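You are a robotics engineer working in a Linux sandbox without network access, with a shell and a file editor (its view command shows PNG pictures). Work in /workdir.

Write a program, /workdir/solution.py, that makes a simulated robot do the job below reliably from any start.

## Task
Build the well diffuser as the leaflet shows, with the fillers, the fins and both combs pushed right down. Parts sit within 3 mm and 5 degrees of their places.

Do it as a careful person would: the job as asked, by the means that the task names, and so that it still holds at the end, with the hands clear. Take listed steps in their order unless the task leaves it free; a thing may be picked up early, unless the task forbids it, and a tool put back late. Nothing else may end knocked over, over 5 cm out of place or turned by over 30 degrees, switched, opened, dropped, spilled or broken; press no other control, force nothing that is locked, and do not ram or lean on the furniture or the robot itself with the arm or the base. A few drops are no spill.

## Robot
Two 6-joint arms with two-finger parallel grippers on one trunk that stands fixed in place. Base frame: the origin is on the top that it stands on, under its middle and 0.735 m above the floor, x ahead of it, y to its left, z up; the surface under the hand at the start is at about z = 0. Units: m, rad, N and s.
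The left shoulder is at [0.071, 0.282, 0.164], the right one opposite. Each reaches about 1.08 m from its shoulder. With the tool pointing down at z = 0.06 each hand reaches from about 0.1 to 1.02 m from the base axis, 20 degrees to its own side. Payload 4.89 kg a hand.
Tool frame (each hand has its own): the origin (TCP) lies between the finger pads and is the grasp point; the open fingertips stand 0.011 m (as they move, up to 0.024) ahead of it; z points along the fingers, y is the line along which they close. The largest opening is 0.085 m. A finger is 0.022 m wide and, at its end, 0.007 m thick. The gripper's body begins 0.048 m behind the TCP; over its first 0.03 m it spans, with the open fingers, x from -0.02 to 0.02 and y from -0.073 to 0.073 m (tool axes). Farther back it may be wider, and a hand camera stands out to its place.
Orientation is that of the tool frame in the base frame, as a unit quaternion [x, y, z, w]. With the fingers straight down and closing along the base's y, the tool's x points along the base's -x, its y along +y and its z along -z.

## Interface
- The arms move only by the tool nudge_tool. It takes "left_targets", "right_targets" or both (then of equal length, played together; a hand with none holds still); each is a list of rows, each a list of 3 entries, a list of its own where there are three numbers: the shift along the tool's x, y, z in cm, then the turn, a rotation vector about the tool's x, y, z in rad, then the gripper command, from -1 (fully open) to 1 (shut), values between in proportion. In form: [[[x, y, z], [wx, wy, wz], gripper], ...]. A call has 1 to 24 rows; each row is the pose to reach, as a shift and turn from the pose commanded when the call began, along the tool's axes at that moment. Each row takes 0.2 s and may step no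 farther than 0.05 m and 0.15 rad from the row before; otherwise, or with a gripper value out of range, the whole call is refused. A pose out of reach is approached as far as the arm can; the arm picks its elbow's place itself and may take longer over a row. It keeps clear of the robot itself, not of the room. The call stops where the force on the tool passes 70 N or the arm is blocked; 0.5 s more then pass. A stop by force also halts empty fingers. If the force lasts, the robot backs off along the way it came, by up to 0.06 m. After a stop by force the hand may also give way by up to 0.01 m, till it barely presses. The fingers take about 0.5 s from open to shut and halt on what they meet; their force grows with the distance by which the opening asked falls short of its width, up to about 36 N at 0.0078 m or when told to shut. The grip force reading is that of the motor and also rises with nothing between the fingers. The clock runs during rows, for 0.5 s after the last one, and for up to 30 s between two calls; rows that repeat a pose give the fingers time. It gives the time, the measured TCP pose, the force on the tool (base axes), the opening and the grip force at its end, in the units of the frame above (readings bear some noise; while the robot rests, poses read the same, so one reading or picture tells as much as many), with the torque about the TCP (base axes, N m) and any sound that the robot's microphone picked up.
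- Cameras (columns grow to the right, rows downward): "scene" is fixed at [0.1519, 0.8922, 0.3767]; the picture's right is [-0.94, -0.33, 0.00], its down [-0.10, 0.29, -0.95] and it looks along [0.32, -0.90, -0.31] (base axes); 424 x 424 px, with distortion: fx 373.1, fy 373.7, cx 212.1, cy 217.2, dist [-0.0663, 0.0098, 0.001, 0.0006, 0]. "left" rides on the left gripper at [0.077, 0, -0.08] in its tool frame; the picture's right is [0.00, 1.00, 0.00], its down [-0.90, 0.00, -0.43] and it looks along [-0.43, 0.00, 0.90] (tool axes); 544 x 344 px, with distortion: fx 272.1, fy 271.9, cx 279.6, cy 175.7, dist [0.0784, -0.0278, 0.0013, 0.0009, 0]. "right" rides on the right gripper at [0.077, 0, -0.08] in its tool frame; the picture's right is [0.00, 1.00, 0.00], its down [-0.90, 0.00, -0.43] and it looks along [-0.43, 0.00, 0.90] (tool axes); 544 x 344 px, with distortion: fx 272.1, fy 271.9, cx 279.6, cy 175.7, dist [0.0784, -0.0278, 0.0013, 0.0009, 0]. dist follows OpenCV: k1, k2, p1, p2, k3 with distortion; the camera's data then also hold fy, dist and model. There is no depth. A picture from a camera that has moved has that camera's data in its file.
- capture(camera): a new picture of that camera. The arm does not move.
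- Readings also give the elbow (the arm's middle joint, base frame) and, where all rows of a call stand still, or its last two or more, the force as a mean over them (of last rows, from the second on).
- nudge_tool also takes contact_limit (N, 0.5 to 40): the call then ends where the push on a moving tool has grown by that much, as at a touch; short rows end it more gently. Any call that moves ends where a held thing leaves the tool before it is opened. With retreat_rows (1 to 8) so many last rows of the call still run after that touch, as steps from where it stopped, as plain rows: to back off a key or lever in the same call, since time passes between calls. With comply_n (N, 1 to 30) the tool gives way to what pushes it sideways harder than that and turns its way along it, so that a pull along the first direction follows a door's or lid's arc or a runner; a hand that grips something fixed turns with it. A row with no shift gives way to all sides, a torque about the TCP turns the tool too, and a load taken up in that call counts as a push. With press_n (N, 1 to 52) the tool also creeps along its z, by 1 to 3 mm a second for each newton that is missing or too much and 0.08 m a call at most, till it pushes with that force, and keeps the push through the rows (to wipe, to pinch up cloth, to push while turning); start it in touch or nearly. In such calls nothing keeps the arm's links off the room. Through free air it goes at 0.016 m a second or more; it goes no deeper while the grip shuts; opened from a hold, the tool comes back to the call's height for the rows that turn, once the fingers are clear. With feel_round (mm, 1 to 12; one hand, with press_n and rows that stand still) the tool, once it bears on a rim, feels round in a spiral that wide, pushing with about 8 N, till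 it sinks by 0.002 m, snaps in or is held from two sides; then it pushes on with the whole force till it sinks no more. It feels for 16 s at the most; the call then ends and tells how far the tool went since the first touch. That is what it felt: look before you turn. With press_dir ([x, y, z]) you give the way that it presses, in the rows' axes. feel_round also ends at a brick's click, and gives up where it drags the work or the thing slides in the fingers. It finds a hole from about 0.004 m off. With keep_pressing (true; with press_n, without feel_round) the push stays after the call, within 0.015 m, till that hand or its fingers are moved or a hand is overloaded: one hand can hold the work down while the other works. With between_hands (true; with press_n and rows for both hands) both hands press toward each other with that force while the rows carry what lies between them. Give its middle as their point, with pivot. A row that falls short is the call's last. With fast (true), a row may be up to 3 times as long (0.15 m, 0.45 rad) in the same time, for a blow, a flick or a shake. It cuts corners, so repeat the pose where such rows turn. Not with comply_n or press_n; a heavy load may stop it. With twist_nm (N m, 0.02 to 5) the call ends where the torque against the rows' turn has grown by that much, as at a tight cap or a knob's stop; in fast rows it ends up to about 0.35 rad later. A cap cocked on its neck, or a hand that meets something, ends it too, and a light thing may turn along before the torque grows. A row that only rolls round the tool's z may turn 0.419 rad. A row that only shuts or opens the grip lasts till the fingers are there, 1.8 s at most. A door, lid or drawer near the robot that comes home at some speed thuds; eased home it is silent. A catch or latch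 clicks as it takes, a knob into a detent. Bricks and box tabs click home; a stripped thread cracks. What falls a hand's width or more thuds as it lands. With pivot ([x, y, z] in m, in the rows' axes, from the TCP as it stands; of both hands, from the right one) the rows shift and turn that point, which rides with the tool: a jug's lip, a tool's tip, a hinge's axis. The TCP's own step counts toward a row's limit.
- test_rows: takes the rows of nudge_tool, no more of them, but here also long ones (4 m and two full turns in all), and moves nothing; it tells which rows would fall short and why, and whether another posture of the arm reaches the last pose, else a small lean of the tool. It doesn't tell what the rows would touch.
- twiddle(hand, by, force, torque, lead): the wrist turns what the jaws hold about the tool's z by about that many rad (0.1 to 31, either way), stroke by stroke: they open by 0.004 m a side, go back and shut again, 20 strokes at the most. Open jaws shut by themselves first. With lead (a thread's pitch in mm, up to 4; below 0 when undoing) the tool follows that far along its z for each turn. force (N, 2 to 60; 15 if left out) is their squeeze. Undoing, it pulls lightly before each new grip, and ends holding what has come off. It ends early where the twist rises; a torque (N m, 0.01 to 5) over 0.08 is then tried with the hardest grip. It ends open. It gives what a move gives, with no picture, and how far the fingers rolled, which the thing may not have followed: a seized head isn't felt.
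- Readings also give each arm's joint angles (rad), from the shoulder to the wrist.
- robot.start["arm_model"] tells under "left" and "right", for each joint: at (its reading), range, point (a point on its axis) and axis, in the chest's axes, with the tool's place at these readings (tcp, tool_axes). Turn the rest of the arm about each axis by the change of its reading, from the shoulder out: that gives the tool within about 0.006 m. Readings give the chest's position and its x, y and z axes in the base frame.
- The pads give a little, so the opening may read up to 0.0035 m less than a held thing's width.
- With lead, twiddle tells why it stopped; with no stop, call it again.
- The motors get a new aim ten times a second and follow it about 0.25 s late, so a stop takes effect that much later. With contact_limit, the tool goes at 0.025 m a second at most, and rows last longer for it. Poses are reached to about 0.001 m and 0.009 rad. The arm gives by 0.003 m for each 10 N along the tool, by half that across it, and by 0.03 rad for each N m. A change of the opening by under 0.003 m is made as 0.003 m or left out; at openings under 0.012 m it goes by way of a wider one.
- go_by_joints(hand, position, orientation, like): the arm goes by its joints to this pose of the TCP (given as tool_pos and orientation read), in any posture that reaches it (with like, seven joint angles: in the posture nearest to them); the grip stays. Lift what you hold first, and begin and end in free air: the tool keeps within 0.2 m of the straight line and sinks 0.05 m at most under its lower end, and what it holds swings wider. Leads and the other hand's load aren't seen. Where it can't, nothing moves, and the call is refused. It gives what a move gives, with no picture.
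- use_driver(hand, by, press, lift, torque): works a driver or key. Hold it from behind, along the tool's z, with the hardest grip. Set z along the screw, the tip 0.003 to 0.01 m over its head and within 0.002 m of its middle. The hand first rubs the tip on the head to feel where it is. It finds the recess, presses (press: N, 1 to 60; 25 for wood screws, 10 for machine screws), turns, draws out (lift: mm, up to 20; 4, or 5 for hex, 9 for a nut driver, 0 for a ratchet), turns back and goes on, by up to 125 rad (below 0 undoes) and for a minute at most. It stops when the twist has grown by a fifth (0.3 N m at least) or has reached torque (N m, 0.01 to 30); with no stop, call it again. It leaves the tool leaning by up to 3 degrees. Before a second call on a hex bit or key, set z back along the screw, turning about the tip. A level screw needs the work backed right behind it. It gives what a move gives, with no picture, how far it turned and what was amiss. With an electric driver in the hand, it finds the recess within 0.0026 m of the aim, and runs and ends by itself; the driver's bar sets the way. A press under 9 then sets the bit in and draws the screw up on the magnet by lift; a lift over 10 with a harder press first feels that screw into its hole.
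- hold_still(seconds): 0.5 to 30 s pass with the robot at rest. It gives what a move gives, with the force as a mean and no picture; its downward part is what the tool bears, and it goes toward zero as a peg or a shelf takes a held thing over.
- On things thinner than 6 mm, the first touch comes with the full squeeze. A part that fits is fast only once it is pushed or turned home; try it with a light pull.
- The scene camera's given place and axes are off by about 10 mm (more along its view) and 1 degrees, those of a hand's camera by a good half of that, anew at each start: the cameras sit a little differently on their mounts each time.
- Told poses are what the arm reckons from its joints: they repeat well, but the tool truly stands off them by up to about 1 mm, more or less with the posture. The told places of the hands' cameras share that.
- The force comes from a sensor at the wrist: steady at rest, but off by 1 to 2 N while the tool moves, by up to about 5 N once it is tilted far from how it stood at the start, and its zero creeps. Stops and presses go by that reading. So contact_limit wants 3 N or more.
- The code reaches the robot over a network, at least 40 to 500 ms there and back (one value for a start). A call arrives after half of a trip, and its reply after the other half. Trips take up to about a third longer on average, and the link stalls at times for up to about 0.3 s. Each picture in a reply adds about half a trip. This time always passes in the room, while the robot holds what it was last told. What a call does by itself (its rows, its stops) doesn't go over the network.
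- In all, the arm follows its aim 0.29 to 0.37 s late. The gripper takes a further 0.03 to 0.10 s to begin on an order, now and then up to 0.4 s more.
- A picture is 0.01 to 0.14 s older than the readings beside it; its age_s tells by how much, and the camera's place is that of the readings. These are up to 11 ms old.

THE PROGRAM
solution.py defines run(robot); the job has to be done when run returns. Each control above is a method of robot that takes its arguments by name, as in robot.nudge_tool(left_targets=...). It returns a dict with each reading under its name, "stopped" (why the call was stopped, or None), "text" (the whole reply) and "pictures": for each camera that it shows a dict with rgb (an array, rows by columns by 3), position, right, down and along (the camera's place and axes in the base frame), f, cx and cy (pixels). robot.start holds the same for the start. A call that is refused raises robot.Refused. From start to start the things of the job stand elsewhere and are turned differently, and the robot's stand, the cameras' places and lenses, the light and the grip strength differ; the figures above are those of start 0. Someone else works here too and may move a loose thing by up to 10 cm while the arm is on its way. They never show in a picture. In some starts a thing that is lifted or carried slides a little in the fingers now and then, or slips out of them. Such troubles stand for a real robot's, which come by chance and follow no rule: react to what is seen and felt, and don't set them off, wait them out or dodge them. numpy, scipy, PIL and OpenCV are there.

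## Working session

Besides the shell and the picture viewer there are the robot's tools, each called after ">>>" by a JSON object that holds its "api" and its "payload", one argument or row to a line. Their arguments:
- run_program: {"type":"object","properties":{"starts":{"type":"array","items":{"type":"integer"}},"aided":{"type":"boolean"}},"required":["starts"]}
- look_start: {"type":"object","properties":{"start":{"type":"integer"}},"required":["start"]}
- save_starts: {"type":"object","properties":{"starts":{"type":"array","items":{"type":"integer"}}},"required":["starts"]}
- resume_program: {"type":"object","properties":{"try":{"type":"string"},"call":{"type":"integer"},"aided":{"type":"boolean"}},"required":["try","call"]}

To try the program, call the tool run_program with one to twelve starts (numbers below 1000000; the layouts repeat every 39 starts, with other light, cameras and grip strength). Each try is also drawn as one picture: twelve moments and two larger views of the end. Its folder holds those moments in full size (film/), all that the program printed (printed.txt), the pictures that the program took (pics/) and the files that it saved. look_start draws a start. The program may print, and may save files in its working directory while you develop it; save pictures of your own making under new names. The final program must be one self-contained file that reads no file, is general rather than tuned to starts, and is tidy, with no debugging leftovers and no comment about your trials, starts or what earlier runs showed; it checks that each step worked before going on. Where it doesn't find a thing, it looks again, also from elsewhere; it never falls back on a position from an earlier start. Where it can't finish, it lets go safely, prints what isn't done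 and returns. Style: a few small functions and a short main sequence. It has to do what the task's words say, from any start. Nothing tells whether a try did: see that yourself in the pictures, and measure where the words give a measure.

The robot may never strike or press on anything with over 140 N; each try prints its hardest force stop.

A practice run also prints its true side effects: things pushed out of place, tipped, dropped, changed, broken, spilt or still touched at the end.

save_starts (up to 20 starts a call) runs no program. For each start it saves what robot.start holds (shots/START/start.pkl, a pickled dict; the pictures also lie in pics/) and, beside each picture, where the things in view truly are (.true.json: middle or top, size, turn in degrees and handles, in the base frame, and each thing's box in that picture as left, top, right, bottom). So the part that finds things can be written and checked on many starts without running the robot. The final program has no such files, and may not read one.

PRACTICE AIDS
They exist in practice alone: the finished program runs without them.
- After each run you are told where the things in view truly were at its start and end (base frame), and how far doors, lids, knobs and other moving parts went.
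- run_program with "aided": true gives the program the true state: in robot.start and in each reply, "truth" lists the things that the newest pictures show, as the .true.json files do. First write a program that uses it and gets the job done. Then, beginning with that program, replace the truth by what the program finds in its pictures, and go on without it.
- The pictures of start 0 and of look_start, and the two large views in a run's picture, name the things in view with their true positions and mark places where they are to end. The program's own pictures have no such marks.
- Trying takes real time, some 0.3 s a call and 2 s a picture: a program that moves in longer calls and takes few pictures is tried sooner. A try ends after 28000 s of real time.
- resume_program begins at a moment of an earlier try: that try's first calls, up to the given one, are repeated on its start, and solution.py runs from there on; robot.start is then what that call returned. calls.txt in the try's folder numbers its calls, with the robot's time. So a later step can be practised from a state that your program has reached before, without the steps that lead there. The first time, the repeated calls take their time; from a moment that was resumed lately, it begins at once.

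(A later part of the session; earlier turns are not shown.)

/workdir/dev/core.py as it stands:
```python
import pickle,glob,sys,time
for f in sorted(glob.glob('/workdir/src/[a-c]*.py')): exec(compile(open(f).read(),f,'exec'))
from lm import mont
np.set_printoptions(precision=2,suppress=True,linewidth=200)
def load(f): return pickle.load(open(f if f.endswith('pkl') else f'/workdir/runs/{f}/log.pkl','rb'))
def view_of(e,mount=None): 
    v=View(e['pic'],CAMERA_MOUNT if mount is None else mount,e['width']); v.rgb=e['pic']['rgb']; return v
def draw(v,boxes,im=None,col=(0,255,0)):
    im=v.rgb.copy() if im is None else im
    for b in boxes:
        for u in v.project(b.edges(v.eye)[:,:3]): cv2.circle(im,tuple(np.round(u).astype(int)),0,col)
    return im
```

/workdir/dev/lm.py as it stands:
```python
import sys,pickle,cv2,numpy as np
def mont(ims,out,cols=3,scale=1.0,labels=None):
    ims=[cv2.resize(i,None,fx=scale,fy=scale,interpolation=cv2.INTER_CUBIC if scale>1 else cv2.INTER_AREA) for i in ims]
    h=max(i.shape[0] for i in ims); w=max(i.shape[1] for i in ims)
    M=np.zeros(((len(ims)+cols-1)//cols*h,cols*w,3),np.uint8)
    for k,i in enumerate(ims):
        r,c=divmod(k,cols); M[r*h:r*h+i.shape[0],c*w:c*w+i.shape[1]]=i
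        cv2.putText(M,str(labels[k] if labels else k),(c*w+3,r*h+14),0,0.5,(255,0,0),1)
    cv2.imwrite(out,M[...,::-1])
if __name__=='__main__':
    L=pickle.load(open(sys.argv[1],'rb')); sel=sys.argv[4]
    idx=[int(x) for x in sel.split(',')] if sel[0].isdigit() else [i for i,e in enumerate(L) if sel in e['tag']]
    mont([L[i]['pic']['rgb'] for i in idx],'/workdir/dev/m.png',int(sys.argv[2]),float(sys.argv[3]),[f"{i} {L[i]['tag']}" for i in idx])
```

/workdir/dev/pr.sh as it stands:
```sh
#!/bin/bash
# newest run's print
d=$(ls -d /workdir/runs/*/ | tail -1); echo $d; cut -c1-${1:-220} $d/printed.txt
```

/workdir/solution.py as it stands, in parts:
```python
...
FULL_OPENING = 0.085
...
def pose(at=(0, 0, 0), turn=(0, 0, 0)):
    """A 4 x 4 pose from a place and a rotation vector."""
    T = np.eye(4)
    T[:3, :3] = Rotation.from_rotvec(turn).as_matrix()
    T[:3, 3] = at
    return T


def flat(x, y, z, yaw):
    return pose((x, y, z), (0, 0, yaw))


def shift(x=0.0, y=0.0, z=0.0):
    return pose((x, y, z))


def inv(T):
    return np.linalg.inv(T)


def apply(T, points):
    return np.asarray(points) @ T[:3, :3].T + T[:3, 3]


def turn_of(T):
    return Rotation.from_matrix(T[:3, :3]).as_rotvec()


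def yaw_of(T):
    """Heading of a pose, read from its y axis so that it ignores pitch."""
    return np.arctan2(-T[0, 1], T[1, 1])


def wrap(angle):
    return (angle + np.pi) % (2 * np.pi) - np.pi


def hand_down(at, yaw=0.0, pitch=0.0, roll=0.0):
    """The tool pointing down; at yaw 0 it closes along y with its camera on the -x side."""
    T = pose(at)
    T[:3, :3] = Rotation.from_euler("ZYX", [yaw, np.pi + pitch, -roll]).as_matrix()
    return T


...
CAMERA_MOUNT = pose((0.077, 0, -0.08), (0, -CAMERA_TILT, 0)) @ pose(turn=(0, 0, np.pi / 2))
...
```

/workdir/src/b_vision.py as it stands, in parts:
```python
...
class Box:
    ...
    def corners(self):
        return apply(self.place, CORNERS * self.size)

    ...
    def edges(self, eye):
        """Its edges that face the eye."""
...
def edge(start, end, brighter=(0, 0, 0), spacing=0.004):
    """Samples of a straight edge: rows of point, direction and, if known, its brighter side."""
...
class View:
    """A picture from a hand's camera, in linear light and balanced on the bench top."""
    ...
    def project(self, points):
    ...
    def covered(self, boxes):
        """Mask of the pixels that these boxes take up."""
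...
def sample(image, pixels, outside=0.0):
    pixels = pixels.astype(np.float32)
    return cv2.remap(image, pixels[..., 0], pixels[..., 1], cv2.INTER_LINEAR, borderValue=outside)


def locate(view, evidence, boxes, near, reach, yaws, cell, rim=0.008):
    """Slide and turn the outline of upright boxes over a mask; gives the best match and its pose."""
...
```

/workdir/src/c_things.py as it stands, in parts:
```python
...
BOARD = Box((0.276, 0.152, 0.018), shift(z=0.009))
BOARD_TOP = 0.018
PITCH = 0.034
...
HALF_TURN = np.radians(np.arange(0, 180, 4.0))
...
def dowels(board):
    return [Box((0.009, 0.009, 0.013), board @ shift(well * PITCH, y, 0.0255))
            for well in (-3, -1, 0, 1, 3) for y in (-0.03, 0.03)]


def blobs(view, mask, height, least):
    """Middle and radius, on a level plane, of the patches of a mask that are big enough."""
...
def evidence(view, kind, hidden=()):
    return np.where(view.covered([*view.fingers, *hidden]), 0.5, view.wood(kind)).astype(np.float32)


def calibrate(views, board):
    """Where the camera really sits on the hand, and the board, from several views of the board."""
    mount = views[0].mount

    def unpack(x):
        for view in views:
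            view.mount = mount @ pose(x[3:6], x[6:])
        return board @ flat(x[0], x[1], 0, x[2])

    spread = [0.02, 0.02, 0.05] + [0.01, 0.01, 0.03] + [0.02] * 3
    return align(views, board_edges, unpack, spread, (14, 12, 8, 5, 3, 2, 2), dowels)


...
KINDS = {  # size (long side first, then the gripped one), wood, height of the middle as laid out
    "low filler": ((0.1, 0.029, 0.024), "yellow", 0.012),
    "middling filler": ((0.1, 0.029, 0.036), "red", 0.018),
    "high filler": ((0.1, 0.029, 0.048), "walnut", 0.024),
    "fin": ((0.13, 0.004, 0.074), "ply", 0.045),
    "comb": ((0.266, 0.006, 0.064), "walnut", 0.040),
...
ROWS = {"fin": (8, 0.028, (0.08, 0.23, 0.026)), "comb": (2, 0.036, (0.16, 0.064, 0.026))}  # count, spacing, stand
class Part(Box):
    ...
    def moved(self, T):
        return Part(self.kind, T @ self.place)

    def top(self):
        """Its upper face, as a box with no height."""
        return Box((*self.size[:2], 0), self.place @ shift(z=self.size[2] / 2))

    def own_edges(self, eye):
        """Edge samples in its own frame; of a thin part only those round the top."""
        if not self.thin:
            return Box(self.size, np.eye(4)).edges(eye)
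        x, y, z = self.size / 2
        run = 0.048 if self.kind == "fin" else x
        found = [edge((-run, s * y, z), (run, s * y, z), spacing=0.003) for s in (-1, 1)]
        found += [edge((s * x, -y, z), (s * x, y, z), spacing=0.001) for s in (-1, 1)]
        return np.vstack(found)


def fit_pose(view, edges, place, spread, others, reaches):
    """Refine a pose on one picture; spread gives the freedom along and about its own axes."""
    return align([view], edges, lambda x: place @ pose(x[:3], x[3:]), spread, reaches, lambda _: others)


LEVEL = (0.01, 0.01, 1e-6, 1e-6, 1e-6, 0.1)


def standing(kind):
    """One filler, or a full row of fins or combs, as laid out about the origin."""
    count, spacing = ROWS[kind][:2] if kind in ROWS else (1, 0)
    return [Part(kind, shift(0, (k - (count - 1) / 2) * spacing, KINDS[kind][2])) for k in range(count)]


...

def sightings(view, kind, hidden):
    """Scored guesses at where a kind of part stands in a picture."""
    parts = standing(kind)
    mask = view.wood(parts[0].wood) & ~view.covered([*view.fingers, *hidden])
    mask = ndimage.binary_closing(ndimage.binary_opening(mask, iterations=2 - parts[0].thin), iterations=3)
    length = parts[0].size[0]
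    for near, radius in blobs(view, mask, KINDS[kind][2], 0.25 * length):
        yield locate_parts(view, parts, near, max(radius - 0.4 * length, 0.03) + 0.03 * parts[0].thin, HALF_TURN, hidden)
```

View /workdir/dev/m.png

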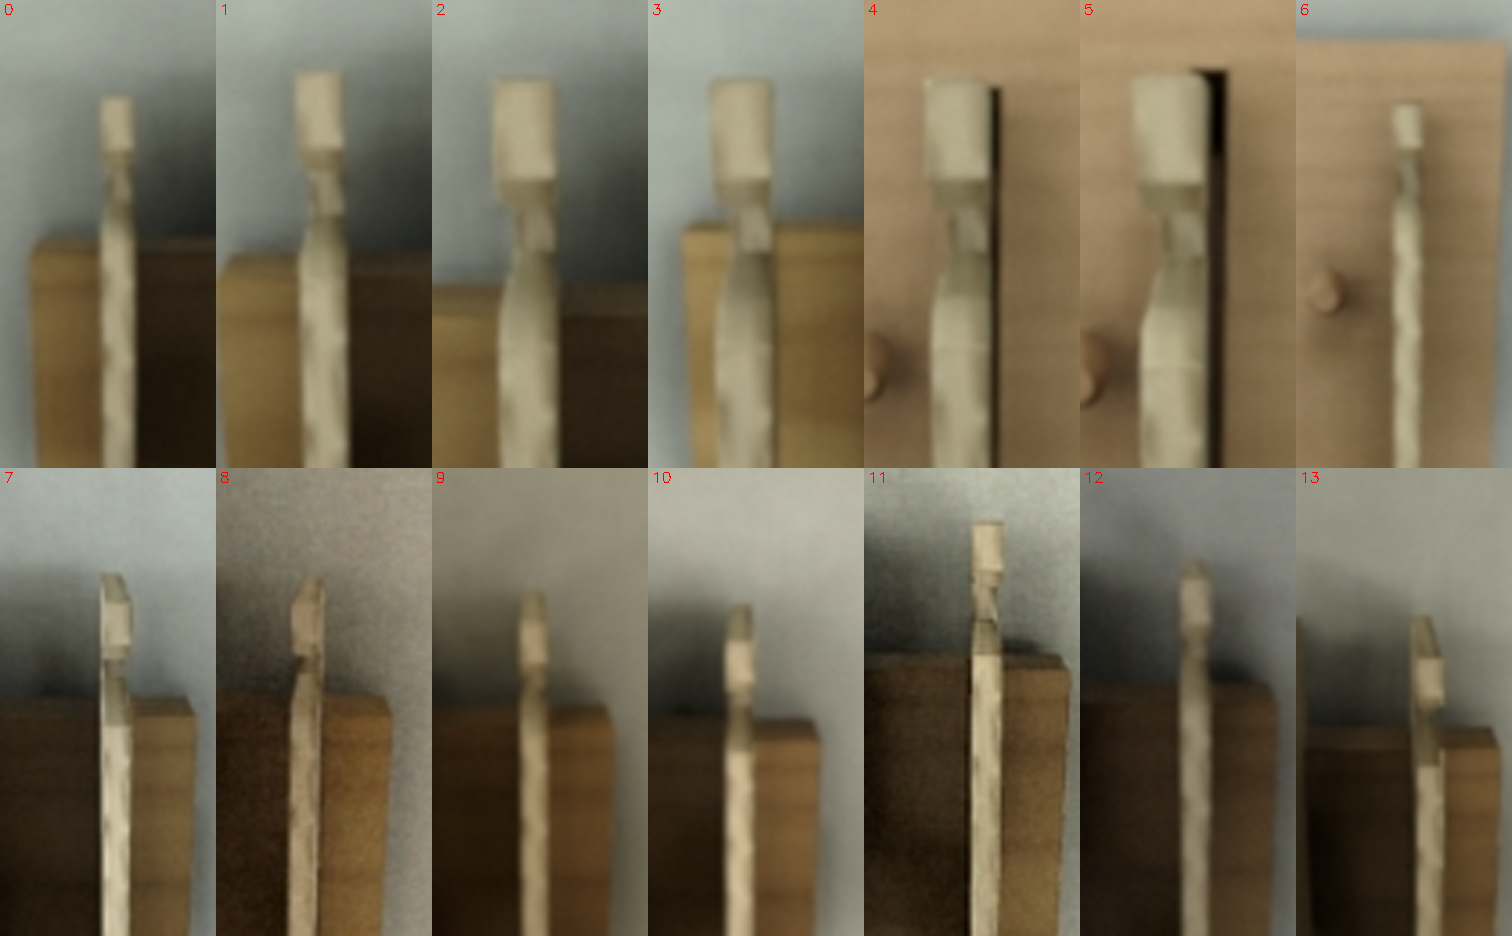

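```bash
cd /workdir; cat > src/d_arm.py <<'E'


# ---------------------------------------------------------------- one arm

FINGERTIP = 0.0235
WRIST_OFFSET = 0.134
TRAVEL_HEIGHT = 0.2
HIGH = 0.42


class Stuck(Exception):
    """The job cannot go on."""


class Arm:
    def __init__(self, robot, side):
        self.robot, self.side = robot, side
        self.base = np.array(robot.start["arm_model"][side]["point"][0][:2])
        self.out = np.sign(self.base[1])
        self.mount, self.calibrated = CAMERA_MOUNT, False
        self.opening = FULL_OPENING
        self.bias = np.zeros(3)
        self.parked = None
        self.read(robot.start)

    def read(self, reply):
        def get(name):
            return np.array(reply[f"{self.side}_{name}"], float)

        self.tool = pose(get("tool_pos") + self.bias, Rotation.from_quat(get("orientation")).as_rotvec())
        self.force, self.width = get("ft_force"), float(get("grip_width"))
        self.stopped = reply["stopped"]

    def look(self):
        view = View(self.robot.capture(camera=self.side)["pictures"][self.side], self.mount, self.width)
        self.bias += 0.5 * (view.tool[:3, 3] - self.tool[:3, 3])
        self.tool = view.tool
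        return view

    def rows(self, poses):
        grip = float(np.clip(1 - 2 * self.opening / FULL_OPENING, -1, 1))
        steps = [inv(self.tool) @ T for T in poses]
        return {f"{self.side}_targets": [[(100 * S[:3, 3]).tolist(), turn_of(S).tolist(), grip] for S in steps]}

    def move(self, *goals, pace=0.04, **options):
        """Go straight through some poses; False if the arm was stopped or fell short."""
        poses, last = [], self.tool
        for goal in goals:
            step = inv(last) @ goal
            n = int(max(np.linalg.norm(step[:3, 3]) / pace, np.linalg.norm(turn_of(step)) / 0.13)) + 1
            poses += [between(last, goal, (k + 1) / n) for k in range(n)]
            last = goal
        self.parked = None
        while poses:
            turns = [np.linalg.norm(turn_of(inv(self.tool) @ T)) for T in poses[:24]]
            n = next((k for k, turn in enumerate(turns) if turn > 2.5), len(turns))
            self.read(self.robot.nudge_tool(**self.rows(poses[:n]), **options))
            miss = inv(self.tool) @ poses[n - 1]
            if self.stopped or np.linalg.norm(miss[:3, 3]) > 0.009 or np.linalg.norm(turn_of(miss)) > 0.019 + 0.1 * (n == len(poses)):
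                note("move ended", self.stopped, miss[:3, 3] * 1e3)  #D
                return False
            poses = poses[n:]
        return True

    def settle(self, goal, within=0.0006):
        """Correct the landing until the tool stands as near to a pose as its steps allow."""
        for _ in range(4):
            if np.abs(self.tool - goal)[:3, 3].max() < within and np.abs(turn_of(goal @ inv(self.tool))).max() < 0.005:
                return
            self.move(goal)

    def fingers(self, opening):
        self.opening = opening
        self.move(self.tool)

    def heading(self, T):
        """Direction of the arm's plane with the tool at T."""
        wrist = apply(T, (0, 0, -0.242))[:2] - self.base
        return np.arctan2(wrist[1], wrist[0]) + self.out * np.arcsin(min(WRIST_OFFSET / np.linalg.norm(wrist), 1))

    def facing(self, heading, ahead, height):
        """The upright tool pose that has the arm's plane in that direction."""
        at = apply(flat(*self.base, 0, heading), (ahead, -self.out * WRIST_OFFSET, height))
        return hand_down(at, heading)

    def shoulder(self, heading):
        """Where the shoulder's housing hangs, low over the bench."""
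        return apply(flat(*self.base, 0, heading), (0, -self.out * 0.138, 0))[:2]

    def route(self, goal, height, start=None):
        """Waypoints up to a height, over and round the arm's own foot, and down to the goal."""
        start = self.tool if start is None else start
        ends = [backed_off(T, max(height - T[2, 3], 0) / max(-T[2, 2], 0.7)) for T in (start, goal)]
        yaws = [self.heading(T) + wrap(yaw_of(T) - self.heading(T)) for T in (start, goal)]
        tilts = [flat(0, 0, 0, -yaw_of(T)) @ T for T in ends]
        a, b = (complex(*(T[:2, 3] - self.base)) for T in ends)
        way = []
        for s in np.linspace(0, 1, min(int(max(abs(b - a) / 0.12, abs(yaws[1] - yaws[0]) / 0.5)), 9) + 2):
            spot = (1 - s) * a + s * b
            if abs(np.angle(b) - np.angle(a)) > 1.5:
                spot = abs(spot) * np.exp(1j * ((1 - s) * np.angle(a) + s * np.angle(b)))
            if 0 < s < 1:
                spot *= max(1, 0.32 / abs(spot))
            T = flat(0, 0, 0, (1 - s) * yaws[0] + s * yaws[1]) @ between(*tilts, s)
            T[:3, 3] = *(self.base + (spot.real, spot.imag)), (1 - s) * ends[0][2, 3] + s * ends[1][2, 3]
            way.append(T)
        return way + [goal]

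    def reaches(self, way):
        try:
            return "every row is in reach" in self.robot.test_rows(**self.rows(way))["text"]
        except self.robot.Refused:
            return False


def backed_off(T, distance):
    return T @ shift(z=-distance)


def raised(T, height):
    return shift(z=height) @ T


def aimed(at, distance, yaw, pitch):
    """The tool pose whose camera has a point in the free upper part of its picture."""
    T = hand_down((0, 0, 0), yaw, pitch)
    T[:3, 3] = np.array(at) - apply(T @ CAMERA_MOUNT, distance * np.array([0, -0.14, 0.99]))
    return T


def hand_boxes(opening):
    """The room that the hand takes up, in the tool's frame."""
    boxes = [Box((0.08, 0.11, 0.2), shift(z=-0.15)), Box((0.05, 0.06, 0.04), shift(0.08, 0, -0.09))]
    for side in (-1, 1):
        boxes.append(Box((0.022, 0.007, 0.02), shift(0, side * (opening / 2 + 0.0035), FINGERTIP - 0.01)))
        boxes.append(Box((0.024, 0.015, 0.03), shift(0, side * (opening / 2 + 0.0075), -0.006)))
        boxes.append(Box((0.04, 0.04, 0.035), shift(0, side * (opening / 4 + 0.03), -0.0375)))
    return boxes
E
cat > src/e_bench.py <<'E'


# ---------------------------------------------------------------- the bench

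SURVEY = [(0.3, 0.25), (0.28, -0.2), (0.42, -0.35), (0.25, -0.7), (0.45, 0.1), (0.12, -0.12), (0.3, 0.65), (0.45, -0.7)]
MAST = (0.0, 0.0)


class Bench:
    """What is known of the things on the bench, and the two arms that work there."""

    def __init__(self, robot):
        self.arms = [Arm(robot, "left"), Arm(robot, "right")]
        self.board = None
        self.fitted = []  # in the board's frame
        self.loose = []
        self.stands = {}
        self.misread = []  # places where a part seemed to be and was not

    def assembly(self):
        return [] if self.board is None else [box.moved(self.board) for box in (BOARD, *self.fitted)]

    def solids(self, without=None):
        return [box for box in (*self.assembly(), *self.loose, *self.stands.values()) if box is not without]

    def other(self, arm):
        return self.arms[arm is self.arms[0]]

    def nearest_first(self, at):
        return sorted(self.arms, key=lambda arm: np.linalg.norm(arm.base - at[:2]))

    # ------------------------------------------------------------ room to move

    def shoulder_free(self, arm, headings, without=None):
        """Whether the shoulder's housing misses the tall parts while the arm turns through these headings."""
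        swept = np.array([(*arm.shoulder(h), 0.077) for h in np.arange(min(headings), max(headings) + 0.05, 0.05)])
        return all(box.distance(swept).min() > 0.028 for box in self.solids(without) if box.corners()[:, 2].max() > 0.077)

    def load_free(self, arm, way, load):
        """Whether a held part misses the robot's own columns along a way."""
        other = self.other(arm)
        columns = [MAST, arm.base, other.base, other.shoulder(other.heading(other.tool))]
        for A, B in zip(way, way[1:]):
            for T in (between(A, B, s) for s in (0.33, 0.67, 1)):
                box = load.moved(T)
                spots = [(*spot, box.place[2, 3]) for spot in (*columns, arm.shoulder(arm.heading(T)))]
                if box.distance(spots).min() < 0.08:
                    return False
        return True

    def hand_room(self, T, opening, without=None):
        """The least gap between the hand and the bench top or any known thing."""
        hand = [box.moved(T) for box in hand_boxes(opening)]
        gaps = [box.corners()[:, 2].min() for box in hand]
        for thing in self.solids(without):
            if thing.distance(T[:3, 3]) < 0.2:
                points = thing.edges(thing.place[:3, 3] + (0, 0, 1))[:, :3]
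                gaps += [box.distance(points).min() for box in hand]
        return min(gaps)

    def way_to(self, arm, goal, height=TRAVEL_HEIGHT, load=None, beyond=(), without=None):
        """A way that the arm can take to a pose and on through some more, or None."""
        for hub in (None, arm.facing(-0.3 * arm.out, 0.4, height + 0.05)):
            way = arm.route(goal, height) if hub is None else arm.route(hub, height) + arm.route(goal, height, hub)
            whole = [*way, *beyond]
            if not self.shoulder_free(arm, [arm.heading(T) for T in whole], without):
                return None
            if (load is None or self.load_free(arm, whole, load)) and arm.reaches(whole):
                return way
            if hub is None and not arm.reaches([goal, *beyond]) and not arm.reaches(whole[-1 - len(beyond):][-1:]) and False:
                return None
        return None

    def travel(self, arm, goal, height=TRAVEL_HEIGHT, load=None):
        way = self.way_to(arm, goal, height, load)
        return way is not None and arm.move(*way)

    def park(self, arm, turn=1.3):
        """Swing an arm up and outwards, as far as its shoulder has room."""
        if arm.parked == turn:
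            return
        now = arm.heading(arm.tool)
        if self.board is None:
            heading = arm.out * max(arm.out * now, 0)
        else:
            headings = arm.out * np.arange(turn, -0.5, -0.1)
            heading = next((h for h in headings if self.shoulder_free(arm, [now, h - 0.05, h + 0.05])), now)
        if self.travel(arm, arm.facing(heading, 0.5, HIGH), TRAVEL_HEIGHT + 0.12):
            arm.parked = turn

    def take_over(self, arm, turn=1.3):
        self.park(self.other(arm), turn)

    # ------------------------------------------------------------ finding things

    def overviews(self, first=None):
        """Pictures from high up, over one spot after another."""
        for spot in ([] if first is None else [first[:2]]) + SURVEY:
            for arm in self.nearest_first(np.array(spot)):
                self.take_over(arm)
                arm.opening = 0.016
                if any(self.travel(arm, aimed((*spot, 0), 0.54, yaw, 0.35), 0.32) for yaw in (0, -1.0 * arm.out)):
                    yield arm.look()
                    break

    def spot_board(self, view):
        """Take the board's pose from a picture that shows enough of it."""
        mask = evidence(view, "any" if self.fitted else "beech")
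        for near, _ in blobs(view, ndimage.binary_closing(mask > 0.7, iterations=2), BOARD_TOP, 0.1):
            score, place = locate(view, mask, [BOARD, *self.fitted], near, 0.12, HALF_TURN, 0.004, 0.012)
            if score > 0.75:
                if self.board is not None and abs(wrap(yaw_of(place) - yaw_of(self.board))) > np.pi / 2:
                    place = place @ flat(0, 0, 0, np.pi)
                others = [box.moved(place) for box in self.fitted]
                _, share, _ = fit_pose(view, board_edges, place, (0.01, 0.01, 0.02, 1e-6, 1e-6, 0.1), others, (5, 4, 3, 2))
                note("board sighted", score, share, place[:2, 3])  #D
                if share > 0.5:
                    self.board = place
                    return True
        return False

    def spot_parts(self, view, kind):
        """Add the parts of a kind that a picture shows to the loose ones."""
        missing = self.missing(kind)
        known = [box for box in self.solids() if getattr(box, "kind", None) != kind and box is not self.stands.get(kind)]
        count = missing if kind in ROWS else 1
        for score, place in sorted(sightings(view, kind, count, known), key=lambda sighting: -sighting[0]):
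            taken = [part.place[:2, 3] for part in self.loose if part.kind == kind] + self.misread
            note("sighting", kind, score, place[:2, 3])  #D
            if score > (0.5 if kind in ROWS else 0.72) and self.missing(kind) \
                    and all(np.linalg.norm(place[:2, 3] - spot) > 0.03 for spot in taken):
                self.loose += [part.moved(place) for part in standing(kind, count)]
                if kind in ROWS and count == ROWS[kind][0]:
                    self.stands[kind] = Box(ROWS[kind][2], place @ shift(z=ROWS[kind][2][2] / 2))

    def missing(self, kind):
        return sum(want == kind for want, _ in LEAFLET) - sum(part.kind == kind for part in (*self.fitted, *self.loose))

    def survey(self):
        """Find the board, learn from it how the cameras sit, and find the parts."""
        views = []
        for view in self.overviews():
            views.append(view)
            if self.board is None and not self.spot_board(view):
                continue
            while views:
                view = views.pop()
                for kind in ("fin", "comb", "low filler", "middling filler", "high filler"):
                    if self.missing(kind):
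                        self.spot_parts(view, kind)
            if not any(self.missing(kind) for kind in KINDS):
                break
        if self.board is None:
            raise Stuck("the board was not found")

    def search(self, kind, first=None):
        for view in self.overviews(first):
            self.spot_parts(view, kind)
            if any(part.kind == kind for part in self.loose):
                return
        raise Stuck(f"no {kind} was found")

    def calibrate(self, arm):
        """Look at the board from several sides to learn how this hand's camera sits."""
        self.take_over(arm)
        arm.opening = 0.016
        towards = np.arctan2(*(self.board[:2, 3] - arm.base)[::-1])
        views = []
        for yaw, pitch, distance, aside in [(-1.3, 0.3, 0.24, 0), (0, 0.3, 0.28, 0.07), (0, -0.1, 0.24, -0.07), (1.3, 0.3, 0.24, 0)]:
            at = apply(flat(*self.board[:3, 3], towards), (0, aside, BOARD_TOP))
            if self.travel(arm, aimed(at, distance, towards + yaw, pitch), 0.15):
                views.append(arm.look())
        if len(views) >= 3:
            board, share, _ = calibrate(views, self.board, self.fitted)
            note("calibrated", arm.side, len(views), share, board[:2, 3], yaw_of(board), (inv(CAMERA_MOUNT) @ views[0].mount)[:3, 3])  #D
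            if share > 0.8:
                self.board, arm.mount, arm.calibrated = board, views[0].mount, True
        return arm.calibrated

    def sight_board(self, view, hidden=()):
        """Measure the board anew; False if it is not about where it was."""
        fitted = self.assembly()[1:]
        for reaches in ((4, 2, 2), (12, 8, 4, 2, 2)):
            board, share, loose = fit_pose(view, board_edges, self.board, LEVEL, [*fitted, *dowels(self.board), *hidden], reaches)
            note("board", share, loose[[0, 1, 5]] * 1e3, (inv(self.board) @ board)[:2, 3] * 1e3, yaw_of(inv(self.board) @ board) * 1e3)  #D
            if share > 0.7 and loose[:2].max() < 0.001:
                self.board = board
                return True
        return False

    def sight_part(self, view, part):
        """Measure a standing part anew from close by; False if it is not about where it was."""
        hidden = self.assembly()
        score, place = locate_one(view, part, hidden)
        others = [box for box in self.solids(part) if box not in self.stands.values()]
        place, share, loose = fit_part(view, Part(part.kind, place), LEVEL, others)
        note("part", part.kind, score, share, loose[[0, 1, 5]] * 1e3, (inv(part.place) @ place)[:2, 3] * 1e3, yaw_of(inv(part.place) @ place) * 1e3)  #D
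        if score > 0.5 and share > 0.6 and loose[0] < 0.002:
            part.place = place
            return True
        return False
E
python3 - <<'E'
s=open('/workdir/src/e_bench.py').read()
a=s.index("            if hub is None and not arm.reaches"); b=s.index("        return None\n\n    def travel")
s=s[:a]+s[b:]
open('/workdir/src/e_bench.py','w').write(s)
s=open('/workdir/src/c_things.py').read()
s=s.replace('def calibrate(views, board):','def calibrate(views, board, fitted=()):')
s=s.replace("(14, 12, 8, 5, 3, 2, 2), dowels)","(14, 12, 8, 5, 3, 2, 2),\n                 lambda place: dowels(place) + [box.moved(place) for box in fitted])")
a=s.index('    def own_edges'); b=s.index('def fit_pose')
s=s[:a]+'''    def own_edges(self, eye):
        """Edge samples in its own frame; of a thin part only those round the top."""
        if not self.thin:
            return Box(self.size, np.eye(4)).edges(eye)
        x, y, z = self.size / 2
        run = 0.047 if self.kind == "fin" else x
        return np.vstack([edge((-run, s * y, z), (run, s * y, z), spacing=0.003) for s in (-1, 1)] + [self.marks(eye)])

    def marks(self, eye):
        """The edges across a thin part's top, which tell how it lies lengthwise."""
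        x, y, z = self.size / 2
        found = []
        for s in (-1, 1):
            if self.kind == "comb":
                across = [(x, 1)]
            else:
                across = [(x, -1 if s * eye[0] > x + 0.004 else 0), (0.0594, 1), (0.0486, -1)]
            found += [edge((s * at, -y, z), (s * at, y, z), (s * side, 0, 0), 0.001) for at, side in across]
        return np.vstack(found)


'''+s[b:]
s=s.replace('''def standing(kind):
    """One filler, or a full row of fins or combs, as laid out about the origin."""
    count, spacing = ROWS[kind][:2] if kind in ROWS else (1, 0)
''','''def standing(kind, count):
    """One filler, or a row of fins or combs, as laid out about the origin."""
    spacing = ROWS[kind][1] if kind in ROWS else 0
''')
s=s.replace('def sightings(view, kind, hidden):','def sightings(view, kind, count, hidden):').replace('parts = standing(kind)\n','parts = standing(kind, count)\n')
s+='''

def locate_one(view, part, hidden):
    """Match one standing part to a picture, close to where it is thought to be."""
    alone = part.moved(inv(flat(*part.place[:2, 3], 0, yaw_of(part.place))))
    mask = evidence(view, part.wood + " top" * part.thin, hidden)
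    yaws = yaw_of(part.place) + np.radians(np.arange(-6, 6.1, 0.5 if part.thin else 2))
    box, reach, rim = (alone.top(), 0.012, 0.005) if part.thin else (alone, 0.025, 0.008)
    score, place = locate(view, mask, [box], part.place[:2, 3], reach, yaws, 0.0008, rim)
    return score, place @ alone.place


def slide_to_marks(view, part, reach):
    """Shift a thin part's pose lengthwise to where the edges across its top show best."""
    marks = part.marks(apply(inv(part.place), view.eye))
    marks = marks[np.any(marks[:, 6:], axis=1)]
    slides = np.arange(-reach, reach, 0.0002)
    points = marks[None, :, :3] + slides[:, None, None] * (1, 0, 0)
    light = np.log(view.light[..., 1])
    light[view.covered(view.fingers)] = np.nan
    bright, dark = (sample(light, view.project(apply(part.place, points + s * marks[:, 6:])), np.nan) for s in (7e-4, -7e-4))
    steps = np.nan_to_num(np.clip(bright - dark, -0.3, 0.3 if part.kind == "fin" else 2))
    return part.place @ shift(slides[np.argmax(steps.sum(1))])


def fit_part(view, part, spread, others, slide=0.012):
    place = slide_to_marks(view, part, slide) if part.thin else part.place
    return fit_pose(view, part.own_edges, place, spread, others, (3, 2, 2) if part.thin else (6, 4, 2, 2))


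def home(kind, x=0.0, y=0.0):
    """A part's pose in the board's frame."""
    foot = 0.008 if kind == "fin" else BOARD_TOP
    return flat(x, y, foot + KINDS[kind][0][2] / 2, 0 if kind == "comb" else np.pi / 2)


LEAFLET = [(kind, home(kind, side * well * PITCH)) for kind, well in (("low filler", 3), ("middling filler", 1)) for side in (-1, 1)]
LEAFLET += [("high filler", home("high filler"))]
LEAFLET += [("fin", home("fin", (groove - 3.5) * PITCH)) for groove in range(8)]
LEAFLET += [("comb", home("comb", y=side * 0.054)) for side in (-1, 1)]
'''
open('/workdir/src/c_things.py','w').write(s)
E
cat > src/f_job.py <<'E'


# ---------------------------------------------------------------- taking a part

LOOK_BACK = 0.09
FLIP = flat(0, 0, 0, np.pi)


def approach_opening(part):
    return part.size[1] + 0.013


def grips(part, leans):
    """Tool poses in the part's frame, the plainest first."""
    length, _, height = part.size
    usual = {"fin": 0.012, "comb": -0.068}.get(part.kind, 0.0)
    offsets = (usual, 0.0, -usual) if part.kind == "comb" else (usual, usual + 0.03, usual - 0.03)
    for lean in leans:
        for offset in offsets:
            for depth in (min(0.02, height - 0.008), 0.0135, 0.0105):
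                tip = height / 2 - depth + 0.011 * abs(np.sin(lean))
                yield [turn @ hand_down((offset, 0, tip), 0, lean) @ shift(z=-FINGERTIP) for turn in (np.eye(4), FLIP)]


def hover_over(bench, part, target):
    """The part's pose just above everything on the board."""
    clear = max(box.corners()[:, 2].max() for box in bench.assembly() + dowels(bench.board))
    return raised(target, clear + 0.012 - (target[2, 3] - part.size[2] / 2))


def twist(arm, T):
    return abs(wrap(yaw_of(T) - arm.heading(T)))


def choose_grip(bench, arm, part, home, leans):
    """A grip with which this arm can both take the part and put it in its place."""
    opening = approach_opening(part)
    tried = set()
    for pair in grips(part, leans):
        key = tuple(np.round([pair[0][0, 3] + FINGERTIP * pair[0][0, 2], pair[0][0, 2]], 4))
        if key in tried or bench.hand_room(bench.board @ home @ pair[0], opening) < 0.001:
            continue
        tried.add(key)
        for grip in sorted(pair, key=lambda grip: twist(arm, part.place @ grip)):
            take = part.place @ grip
            if bench.hand_room(take, opening, part) < 0.002:
                continue
            if not bench.way_to(arm, backed_off(take, LOOK_BACK), beyond=[take, raised(take, 0.025)], without=part):
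                continue
            for side in sorted((home, home @ FLIP), key=lambda side: twist(arm, bench.board @ side @ grip)):
                target = bench.board @ side
                if bench.way_to(arm, hover_over(bench, part, target) @ grip, beyond=[target @ grip]):
                    return grip, side
    return None


def plan(bench, part, home):
    """The arm and the grip for a part: upright if that can be done, else leaning."""
    arms = sorted(bench.arms, key=lambda arm: max(np.linalg.norm(arm.base - T[:2, 3]) for T in (part.place, bench.board))
                  + np.linalg.norm(arm.base - part.place[:2, 3]))
    for arm, leans, turn in [(arms[0], (0, 0.25, 0.5), 1.3), (arms[1], (0, 0.25), 1.3), (arms[0], (0.75, -0.25), 1.3),
                             (arms[1], (0, 0.25, 0.5, -0.25), 2.4)]:
        if np.linalg.norm(arm.base - part.place[:2, 3]) < 1 and (arm.calibrated or bench.calibrate(arm)):
            bench.take_over(arm, turn)
            choice = choose_grip(bench, arm, part, home, leans)
            if choice:
                return arm, *choice
    raise Stuck(f"the {part.kind} is out of reach")


def take(bench, arm, part, grip):
    """Look at the part from above, grip it and lift it; gives its pose in the hand, or None."""
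    arm.opening = approach_opening(part)
    if not bench.travel(arm, backed_off(part.place @ grip, LOOK_BACK)) or not bench.sight_part(arm.look(), part):
        return None
    goal = part.place @ grip
    arm.move(backed_off(goal, 0.03))
    arm.settle(backed_off(goal, 0.03))
    if arm.move(goal, pace=0.004, contact_limit=6):
        arm.fingers(0)
        note("gripped", arm.width)  #D
        if holds(arm, part):
            held = part.moved(inv(arm.tool))
            arm.move(raised(arm.tool, 0.025), pace=0.012)
            return held
    arm.fingers(approach_opening(part))
    arm.move(backed_off(arm.tool, LOOK_BACK))
    return None


def holds(arm, part):
    return -0.002 < arm.width - part.size[1] < 0.0015


# ---------------------------------------------------------------- putting it in

def sight_held(view, held):
    """The held part's pose in the hand, measured on a picture."""
    part = held.moved(view.tool)
    spread = (0.01, 0.002, 1e-6, 1e-6, 1e-6, 0.02) if held.thin else (0.01, 0.002, 0.005, 1e-6, 0.05, 0.02)
    place, share, loose = fit_part(view, part, spread, [], 0.005)
    change = inv(part.place) @ place
    note("held", share, loose * 1e3, "change", change[:3, 3] * 1e3, turn_of(change) * 1e3)  #D
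    return Part(held.kind, inv(view.tool) @ place)


def centred(held):
    """The pose in the hand after the fingers have squared the part up."""
    place = held.place.copy()
    flipped = place[1, 1] < 0
    pitch = np.arctan2(place[0, 2], place[2, 2])
    place[:3, :3] = (pose(turn=(0, pitch, 0)) @ (FLIP if flipped else np.eye(4)))[:3, :3]
    place[1, 3] = 0
    return Part(held.kind, place)


SPIRAL = [0.0008 * np.sqrt(k) * np.array([np.cos(2.4 * k), np.sin(2.4 * k), 0]) for k in range(1, 13)]


def lower(arm, goal, free):
    """Go down until the goal or a firm touch; gives the height that is left."""
    arm.move(goal, pace=0.002, contact_limit=4)
    left = arm.tool[2, 3] - goal[2, 3]
    note("  lower: left %.1f" % (left * 1e3), "F", arm.force - free, "off", (arm.tool - goal)[:2, 3] * 1e3, turn_of(arm.tool @ inv(goal)) * 1e3)  #D
    return left


def insert(bench, arm, held, side):
    target = bench.board @ side
    goal = target @ inv(held.place)
    entry = {"fin": 0.01, "comb": 0.064}.get(held.kind, 0.014)
    for box in bench.assembly()[1:]:
        if held.kind == "fin" and box.distance(target[:3, 3]) < 0.004:
            entry = max(entry, box.corners()[:, 2].max() - 0.008)
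    above = raised(goal, entry + 0.004)
    arm.move(above)
    arm.settle(above)
    free = arm.force
    left = lower(arm, goal, free)
    for k in range(0, len(SPIRAL), 3):
        if left < 0.002:
            break
        start = arm.tool
        arm.move(*[shift(*offset) @ start for offset in SPIRAL[k:k + 3]], start, pace=0.001)
        note("  wiggle: F", arm.force - free, (arm.tool - start)[:3, 3] * 1e3)  #D
        left = lower(arm, raised(arm.tool, goal[2, 3] - arm.tool[2, 3]), free)
    if left < 0.002:
        arm.move(raised(arm.tool, -0.004), pace=0.002)
        note("  press: left %.1f" % ((arm.tool[2, 3] - goal[2, 3]) * 1e3), "F", arm.force - free)  #D
        arm.move(raised(arm.tool, 0.003), pace=0.002)
    return left < 0.002


def check(bench, arm, kind, side):
    view = arm.look()
    part = Part(kind, bench.board @ side)
    bench.sight_board(view, [part])
    part = Part(kind, bench.board @ side)
    place, share, loose = fit_part(view, part, (0.003, 0.003, 0.003, 1e-6, 1e-6, 0.02), bench.assembly()[1:], 0.004)
    change = inv(part.place) @ place
    note("check", share, change[:3, 3] * 1e3, turn_of(change) * 1e3)  #D


def install(bench, kind, home):
    for _ in range(4):
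        if not any(part.kind == kind for part in bench.loose):
            bench.search(kind)
        part = min((part for part in bench.loose if part.kind == kind),
                   key=lambda part: np.linalg.norm((part.place - bench.board)[:2, 3]))
        arm, grip, side = plan(bench, part, home)
        note("==", kind, arm.side, "at", part.place[:2, 3], "grip", grip[:3, 3], grip[0, 2])  #D
        held = take(bench, arm, part, grip)
        if held is None:
            bench.loose = [other for other in bench.loose if other.kind != kind]
            bench.search(kind, part.place[:3, 3])
            continue
        bench.loose.remove(part)
        held = centred(held)
        if not bench.travel(arm, hover_over(bench, held, bench.board @ side) @ inv(held.place), load=held):
            raise Stuck("carry")
        view = arm.look()
        if not holds(arm, held):
            raise Stuck("dropped")
        held = sight_held(view, held)
        if not bench.sight_board(view, [held.moved(view.tool)]):
            raise Stuck("board lost")
        done = insert(bench, arm, held, side)
        arm.fingers(approach_opening(held))
        arm.move(backed_off(arm.tool, LOOK_BACK))
        check(bench, arm, kind, side)
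        if not done:
            raise Stuck("not in")
        bench.fitted.append(Part(kind, home))
        return
    raise Stuck(f"a {kind} could not be put in")


def run(robot):
    bench = Bench(robot)
    try:
        bench.survey()
        for kind, home in LEAFLET:
            install(bench, kind, home)
    except Stuck as why:
        print("Not finished:", why)
E
cat > dev/trace.py <<'E'


import pickle as _pk, zlib as _z, traceback as _tb
_run = run
_CALLS = []
def note(*a):
    def f(x):
        if isinstance(x, np.ndarray): return np.array2string(x, precision=3 if np.abs(x).max() < 1.0 and x.size<4 else 1, suppress_small=True)
        if isinstance(x, (float, np.floating)): return '%.3g' % x
        return str(x)
    print('[%d]' % len(_CALLS), *map(f, a))
class _Proxy:
    def __init__(self, robot): self._r = robot; self.start = robot.start; self.Refused = robot.Refused
    def __getattr__(self, name):
        def call(**kw):
            try: r = getattr(self._r, name)(**kw)
            except self.Refused as e:
                _CALLS.append((name, kw, ('refused', str(e)))); note('REFUSED', name, str(e)[:150]); raise
            _CALLS.append((name, kw, r))
            t = r.get('text', '')
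            for line in t.split('\n'):
                if any(w in line for w in ('sound', 'thud', 'click', 'left the', 'slipped', 'heard')): note('TEXT', line[:200])
            return r
        return call
def run(robot):
    try: _run(_Proxy(robot))
    except Exception: print(_tb.format_exc())
    finally: _pk.dump((robot.start, _CALLS), open('calls.pkl', 'wb'))
E
cat > dev/build.sh <<'E'
#!/bin/bash
# build.sh [extra.py] : development build with notes and recording;  build.sh final : clean build
cd /workdir
if [ "$1" = final ]; then cat src/[a-z]_*.py | grep -v '#D$' > solution.py
else cat src/[a-z]_*.py $1 dev/trace.py > solution.py; fi
python3 -m py_compile solution.py && wc -l solution.py
E
chmod +x dev/build.sh; dev/build.sh; cd dev; python3 - <<'E'
from core import *
M=pickle.load(open('mounts.pkl','rb'))
for name in sorted(set(k[0] for k in M)):
    L=load(name); A=L[0].get('all')
    if not A: continue
    for kind,tag in [('fin','fin')]:
        E=[e for e in L if e['tag']==tag and (name,e['side']) in M]
        e=E[-1]; v=view_of(e,M[name,e['side']][0]); hidden=[BOARD.moved(M[name,e['side']][1])]
        P=[Part(kind,flat(*t['centre'],np.radians(t['yaw']))) for t in A if tag in t['name']]
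        me=min(P,key=lambda p:np.linalg.norm(p.place[:2,3]-v.tool[:2,3])); t0=time.time()
        s,G=locate_one(v,me.moved(shift(.005,.005)),hidden)
        R,share,sd=fit_part(v,Part(kind,G),LEVEL,hidden); d=inv(me.place)@R
        print(name,'%.2f %.2f'%(s,share),d[:2,3]*1e3,np.degrees(yaw_of(d)).round(1),time.time()-t0)
E
```

```text
1040 solution.pyTraceback (most recent call last):
  File "<stdin>", line 8, in <module>
IndexError: list index out of range
```

>>> {"api": "run_program", "payload": {
  "starts": [7],
  "aided": true
}}

```text
start 7: the program ran to its end; ended at 145 s after 93 calls; force stops 0; side effects: none; picture: runs/013_start7/film.png
truly, at the start (base frame, m): grooved backboard middle [0.291, -0.005, 0.016], turned 94.0 degrees; low well filler middle [0.134, -0.13, 0.012], turned -73.0 degrees; low well filler middle [0.226, -0.256, 0.012], turned -105.0 degrees; middling well filler middle [0.257, -0.333, 0.018], turned 91.0 degrees; middling well filler middle [0.475, -0.303, 0.018], turned 176.0 degrees; high well filler middle [0.365, -0.231, 0.024], turned -82.0 degrees; plywood fin middle [0.3, 0.429, 0.045], turned -6.0 degrees; plywood fin middle [0.297, 0.401, 0.045], turned -6.0 degrees; plywood fin middle [0.295, 0.374, 0.045], turned -6.0 degrees; plywood fin middle [0.292, 0.346, 0.045], turned -6.0 degrees; plywood fin middle [0.289, 0.318, 0.045], turned -6.0 degrees; plywood fin middle [0.287, 0.29, 0.045], turned -6.0 degrees; plywood fin middle [0.284, 0.262, 0.045], turned -6.0 degrees; plywood fin middle [0.281, 0.234, 0.045], turned -6.0 degrees; walnut comb middle [0.368, -0.425, 0.04], turned -21.0 degrees; walnut comb middle [0.355, -0.458, 0.04], turned -21.0 degrees
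truly, at the end (base frame, m): grooved backboard middle [0.291, -0.005, 0.016], turned 94.0 degrees; low well filler middle [0.134, -0.13, 0.012], turned -73.0 degrees; low well filler middle [0.226, -0.256, 0.012], turned -105.0 degrees; middling well filler middle [0.257, -0.333, 0.018], turned 91.0 degrees; middling well filler middle [0.475, -0.303, 0.018], turned 176.0 degrees; high well filler middle [0.365, -0.231, 0.024], turned -82.0 degrees; plywood fin middle [0.3, 0.429, 0.045], turned -6.0 degrees; plywood fin middle [0.297, 0.401, 0.045], turned -6.0 degrees; plywood fin middle [0.295, 0.374, 0.045], turned -6.0 degrees; plywood fin middle [0.292, 0.346, 0.045], turned -6.0 degrees; plywood fin middle [0.289, 0.318, 0.045], turned -6.0 degrees; plywood fin middle [0.287, 0.29, 0.045], turned -6.0 degrees; plywood fin middle [0.284, 0.262, 0.045], turned -6.0 degrees; plywood fin middle [0.281, 0.234, 0.045], turned -6.0 degrees; walnut comb middle [0.368, -0.425, 0.04], turned -21.0 degrees; walnut comb middle [0.355, -0.458, 0.04], turned -21.0 degrees
[5] board sighted 0.798 0.996 [ 0.291 -0.021]
[5] sighting fin 0.301 [0.276 0.361]
[5] sighting fin 0.293 [0.271 0.274]
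[5] sighting fin 0.289 [0.271 0.304]
[5] sighting fin 0.116 [0.459 0.706]
[5] sighting low filler 0.784 [ 0.126 -0.151]
[5] sighting low filler 0.687 [0.412 0.672]
[5] sighting high filler 0.442 [ 0.366 -0.263]
[5] sighting high filler 0.213 [ 0.572 -0.249]
[10] sighting fin 0.146 [0.241 0.254]
[10] sighting fin 0.123 [0.592 0.132]
[10] sighting comb 0.607 [ 0.356 -0.434]
[10] sighting low filler 0.736 [ 0.127 -0.128]
[10] sighting low filler 0.725 [ 0.221 -0.253]
[10] sighting low filler 0.255 [0.28  0.216]
[10] sighting middling filler 0.788 [ 0.251 -0.329]
[10] sighting high filler 0.719 [ 0.357 -0.226]
[13] sighting fin 0.134 [ 0.684 -0.026]
[13] sighting middling filler 0.792 [ 0.252 -0.329]
[13] sighting middling filler 0.75 [ 0.468 -0.301]
[13] sighting middling filler 0.409 [0.651 0.071]
[13] sighting middling filler 0.377 [0.656 0.091]
[13] sighting high filler 0.79 [ 0.358 -0.227]
[13] sighting high filler 0.301 [ 0.655 -0.064]
[13] sighting high filler 0.225 [ 0.175 -0.714]
[16] sighting fin 0.251 [ 0.251 -0.959]
[16] sighting fin 0.15 [ 0.387 -0.935]
[16] sighting fin 0.113 [ 0.382 -0.991]
[16] sighting fin 0.108 [ 0.5 -1.2]
[16] sighting fin 0.106 [ 0.339 -0.446]
[22] sighting fin 0.353 [0.287 0.364]
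[22] sighting fin 0.0957 [0.565 0.082]
[29] sighting fin 0.345 [0.276 0.308]
[35] sighting fin 0.307 [0.289 0.225]
[35] sighting fin 0.233 [0.482 0.918]
[35] sighting fin 0.173 [0.214 0.204]
[40] sighting fin 0.211 [ 0.3   -0.952]
[40] sighting fin 0.16 [ 0.386 -0.97 ]
[40] sighting fin 0.156 [ 0.406 -0.96 ]
[40] sighting fin 0.139 [ 0.232 -0.849]
[40] sighting fin 0.12 [ 0.4 -1.2]
[40] sighting fin 0.107 [ 0.295 -0.42 ]
[40] sighting fin 0.0924 [ 0.537 -0.964]
[53] calibrated right 4 0.566 [ 0.283 -0.015] 1.64 [-0.006 -0.003 -0.006]
[68] move ended None [-24.9 -10.3  33.2]
[81] calibrated right 4 0.724 [ 0.289 -0.007] 1.64 [-0.003  0.004 -0.002]
Not finished: the low filler is out of reach
```

```bash
cd /workdir; dev/pr.sh 170 | head -150
```

```text
/workdir/runs/013_start7/
[5] board sighted 0.798 0.996 [ 0.291 -0.021]
[5] sighting fin 0.301 [0.276 0.361]
[5] sighting fin 0.293 [0.271 0.274]
[5] sighting fin 0.289 [0.271 0.304]
[5] sighting fin 0.116 [0.459 0.706]
[5] sighting low filler 0.784 [ 0.126 -0.151]
[5] sighting low filler 0.687 [0.412 0.672]
[5] sighting high filler 0.442 [ 0.366 -0.263]
[5] sighting high filler 0.213 [ 0.572 -0.249]
[10] sighting fin 0.146 [0.241 0.254]
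[10] sighting fin 0.123 [0.592 0.132]
[10] sighting comb 0.607 [ 0.356 -0.434]
[10] sighting low filler 0.736 [ 0.127 -0.128]
[10] sighting low filler 0.725 [ 0.221 -0.253]
[10] sighting low filler 0.255 [0.28  0.216]
[10] sighting middling filler 0.788 [ 0.251 -0.329]
[10] sighting high filler 0.719 [ 0.357 -0.226]
[13] sighting fin 0.134 [ 0.684 -0.026]
[13] sighting middling filler 0.792 [ 0.252 -0.329]
[13] sighting middling filler 0.75 [ 0.468 -0.301]
[13] sighting middling filler 0.409 [0.651 0.071]
[13] sighting middling filler 0.377 [0.656 0.091]
[13] sighting high filler 0.79 [ 0.358 -0.227]
[13] sighting high filler 0.301 [ 0.655 -0.064]
[13] sighting high filler 0.225 [ 0.175 -0.714]
[16] sighting fin 0.251 [ 0.251 -0.959]
[16] sighting fin 0.15 [ 0.387 -0.935]
[16] sighting fin 0.113 [ 0.382 -0.991]
[16] sighting fin 0.108 [ 0.5 -1.2]
[16] sighting fin 0.106 [ 0.339 -0.446]
[22] sighting fin 0.353 [0.287 0.364]
[22] sighting fin 0.0957 [0.565 0.082]
[29] sighting fin 0.345 [0.276 0.308]
[35] sighting fin 0.307 [0.289 0.225]
[35] sighting fin 0.233 [0.482 0.918]
[35] sighting fin 0.173 [0.214 0.204]
[40] sighting fin 0.211 [ 0.3   -0.952]
[40] sighting fin 0.16 [ 0.386 -0.97 ]
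[40] sighting fin 0.156 [ 0.406 -0.96 ]
[40] sighting fin 0.139 [ 0.232 -0.849]
[40] sighting fin 0.12 [ 0.4 -1.2]
[40] sighting fin 0.107 [ 0.295 -0.42 ]
[40] sighting fin 0.0924 [ 0.537 -0.964]
[53] calibrated right 4 0.566 [ 0.283 -0.015] 1.64 [-0.006 -0.003 -0.006]
[68] move ended None [-24.9 -10.3  33.2]
[81] calibrated right 4 0.724 [ 0.289 -0.007] 1.64 [-0.003  0.004 -0.002]
Not finished: the low filler is out of reach
```

```bash
cd /workdir; wc -l src/*; python3 - <<'E'
import pickle,numpy as np
np.set_printoptions(precision=3,suppress=True,linewidth=200)
st,C=pickle.load(open('runs/013_start7/calls.pkl','rb'))
for i in range(53,70):
    n,kw,r=C[i]
    if n=='test_rows': print(i+1,n,list(kw),len(list(kw.values())[0]),r['text'][:250])
    elif n=='nudge_tool': print(i+1,n,list(kw),len(list(kw.values())[0]),r['left_tool_pos'],r['right_tool_pos'])
print(C[67][2]['text'])
E
```

```text
   61 src/a_base.py
  231 src/b_vision.py
  178 src/c_things.py
  138 src/d_arm.py
  199 src/e_bench.py
  205 src/f_job.py
 1012 total
54 test_rows ['right_targets'] 10 right hand would fall short: row 8 (row 8: joint 6 at its end (1 is at the shoulder); short by 0.081 m and 3.334 rad; another posture of the arm reaches the last pose)
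55 test_rows ['right_targets'] 15 right hand would fall short: row 13, 14, 15 (row 13: joint 6 at its end (1 is at the shoulder); short by 0.069 m and 3.176 rad; another posture of the arm reaches the last pose)
56 test_rows ['left_targets'] 10 left hand would fall short: row 8, 9, 10 (row 8: joint 6 at its end (1 is at the shoulder); short by 0.045 m and 1.815 rad; no clear posture reaches the last pose from here)
57 test_rows ['left_targets'] 15 left hand would fall short: row 12, 13, 14, 15 (row 12: the arm would meet the other arm; short by 0.055 m and 0.419 rad; no clear posture reaches the last pose from here)
58 test_rows ['left_targets'] 10 every row is in reach
59 nudge_tool ['left_targets'] 24 [0.4072, 0.1537, 0.232] [0.2576, 0.0137, 0.1597]
60 nudge_tool ['left_targets'] 6 [0.3757, -0.0312, 0.1991] [0.2576, 0.0136, 0.1597]
62 test_rows ['left_targets'] 4 left hand would fall short: row 2, 3, 4 (row 2: the arm would meet the other arm; short by 0.062 m and 0.157 rad; no clear posture reaches the last pose from here)
63 test_rows ['left_targets'] 9 left hand would fall short: row 7, 8, 9 (row 7: the arm would meet the other arm; short by 0.068 m and 0.192 rad; no clear posture reaches the last pose from here)
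64 test_rows ['left_targets'] 5 every row is in reach
65 nudge_tool ['left_targets'] 14 [0.3433, -0.0074, 0.1635] [0.2548, 0.0102, 0.1553]
67 test_rows ['left_targets'] 10 every row is in reach
68 nudge_tool ['left_targets'] 24 [0.3462, 0.6369, 0.4317] [0.258, 0.0142, 0.1595]
69 test_rows ['right_targets'] 8 every row is in reach
70 nudge_tool ['right_targets'] 24 [0.3462, 0.6367, 0.4317] [0.3362, -0.0309, 0.1593]
time: 113.4
left_tool_pos: [0.3462, 0.6369, 0.4317]
left_orientation: [-0.514, 0.858, -0.012, 0.003]
left_ft_force: [-0.1, -0.6, 0.2]
left_torque: [0.11, -0.01, 0.01]
left_grip_width: 0.0163
left_grasp_force: 0.0
left_joint angles: [-1.047, -0.346, 0.0, 1.63, 1.279, 1.548, 0.033]
left_elbow: [-0.006, 0.2919, 0.5639]
right_tool_pos: [0.258, 0.0142, 0.1595]
right_orientation: [0.911, -0.385, 0.137, 0.056]
right_ft_force: [-1.0, 0.7, 1.0]
right_torque: [-0.08, -0.07, 0.0]
right_grip_width: 0.016
right_grasp_force: 0.1
right_joint angles: [1.007, 0.106, 0.0, 1.967, 2.005, 1.859, -1.326]
right_elbow: [0.0781, -0.3778, 0.5869]
left joints allow a turn about the tool's z of: [2.967, -2.967]
chest position: [0.0001, 0.0, 0.1641]
chest axes: [[1.0, 0.0, 0.0], [0.0, 1.0, 0.0], [0.0, 0.0, 1.0]]
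```

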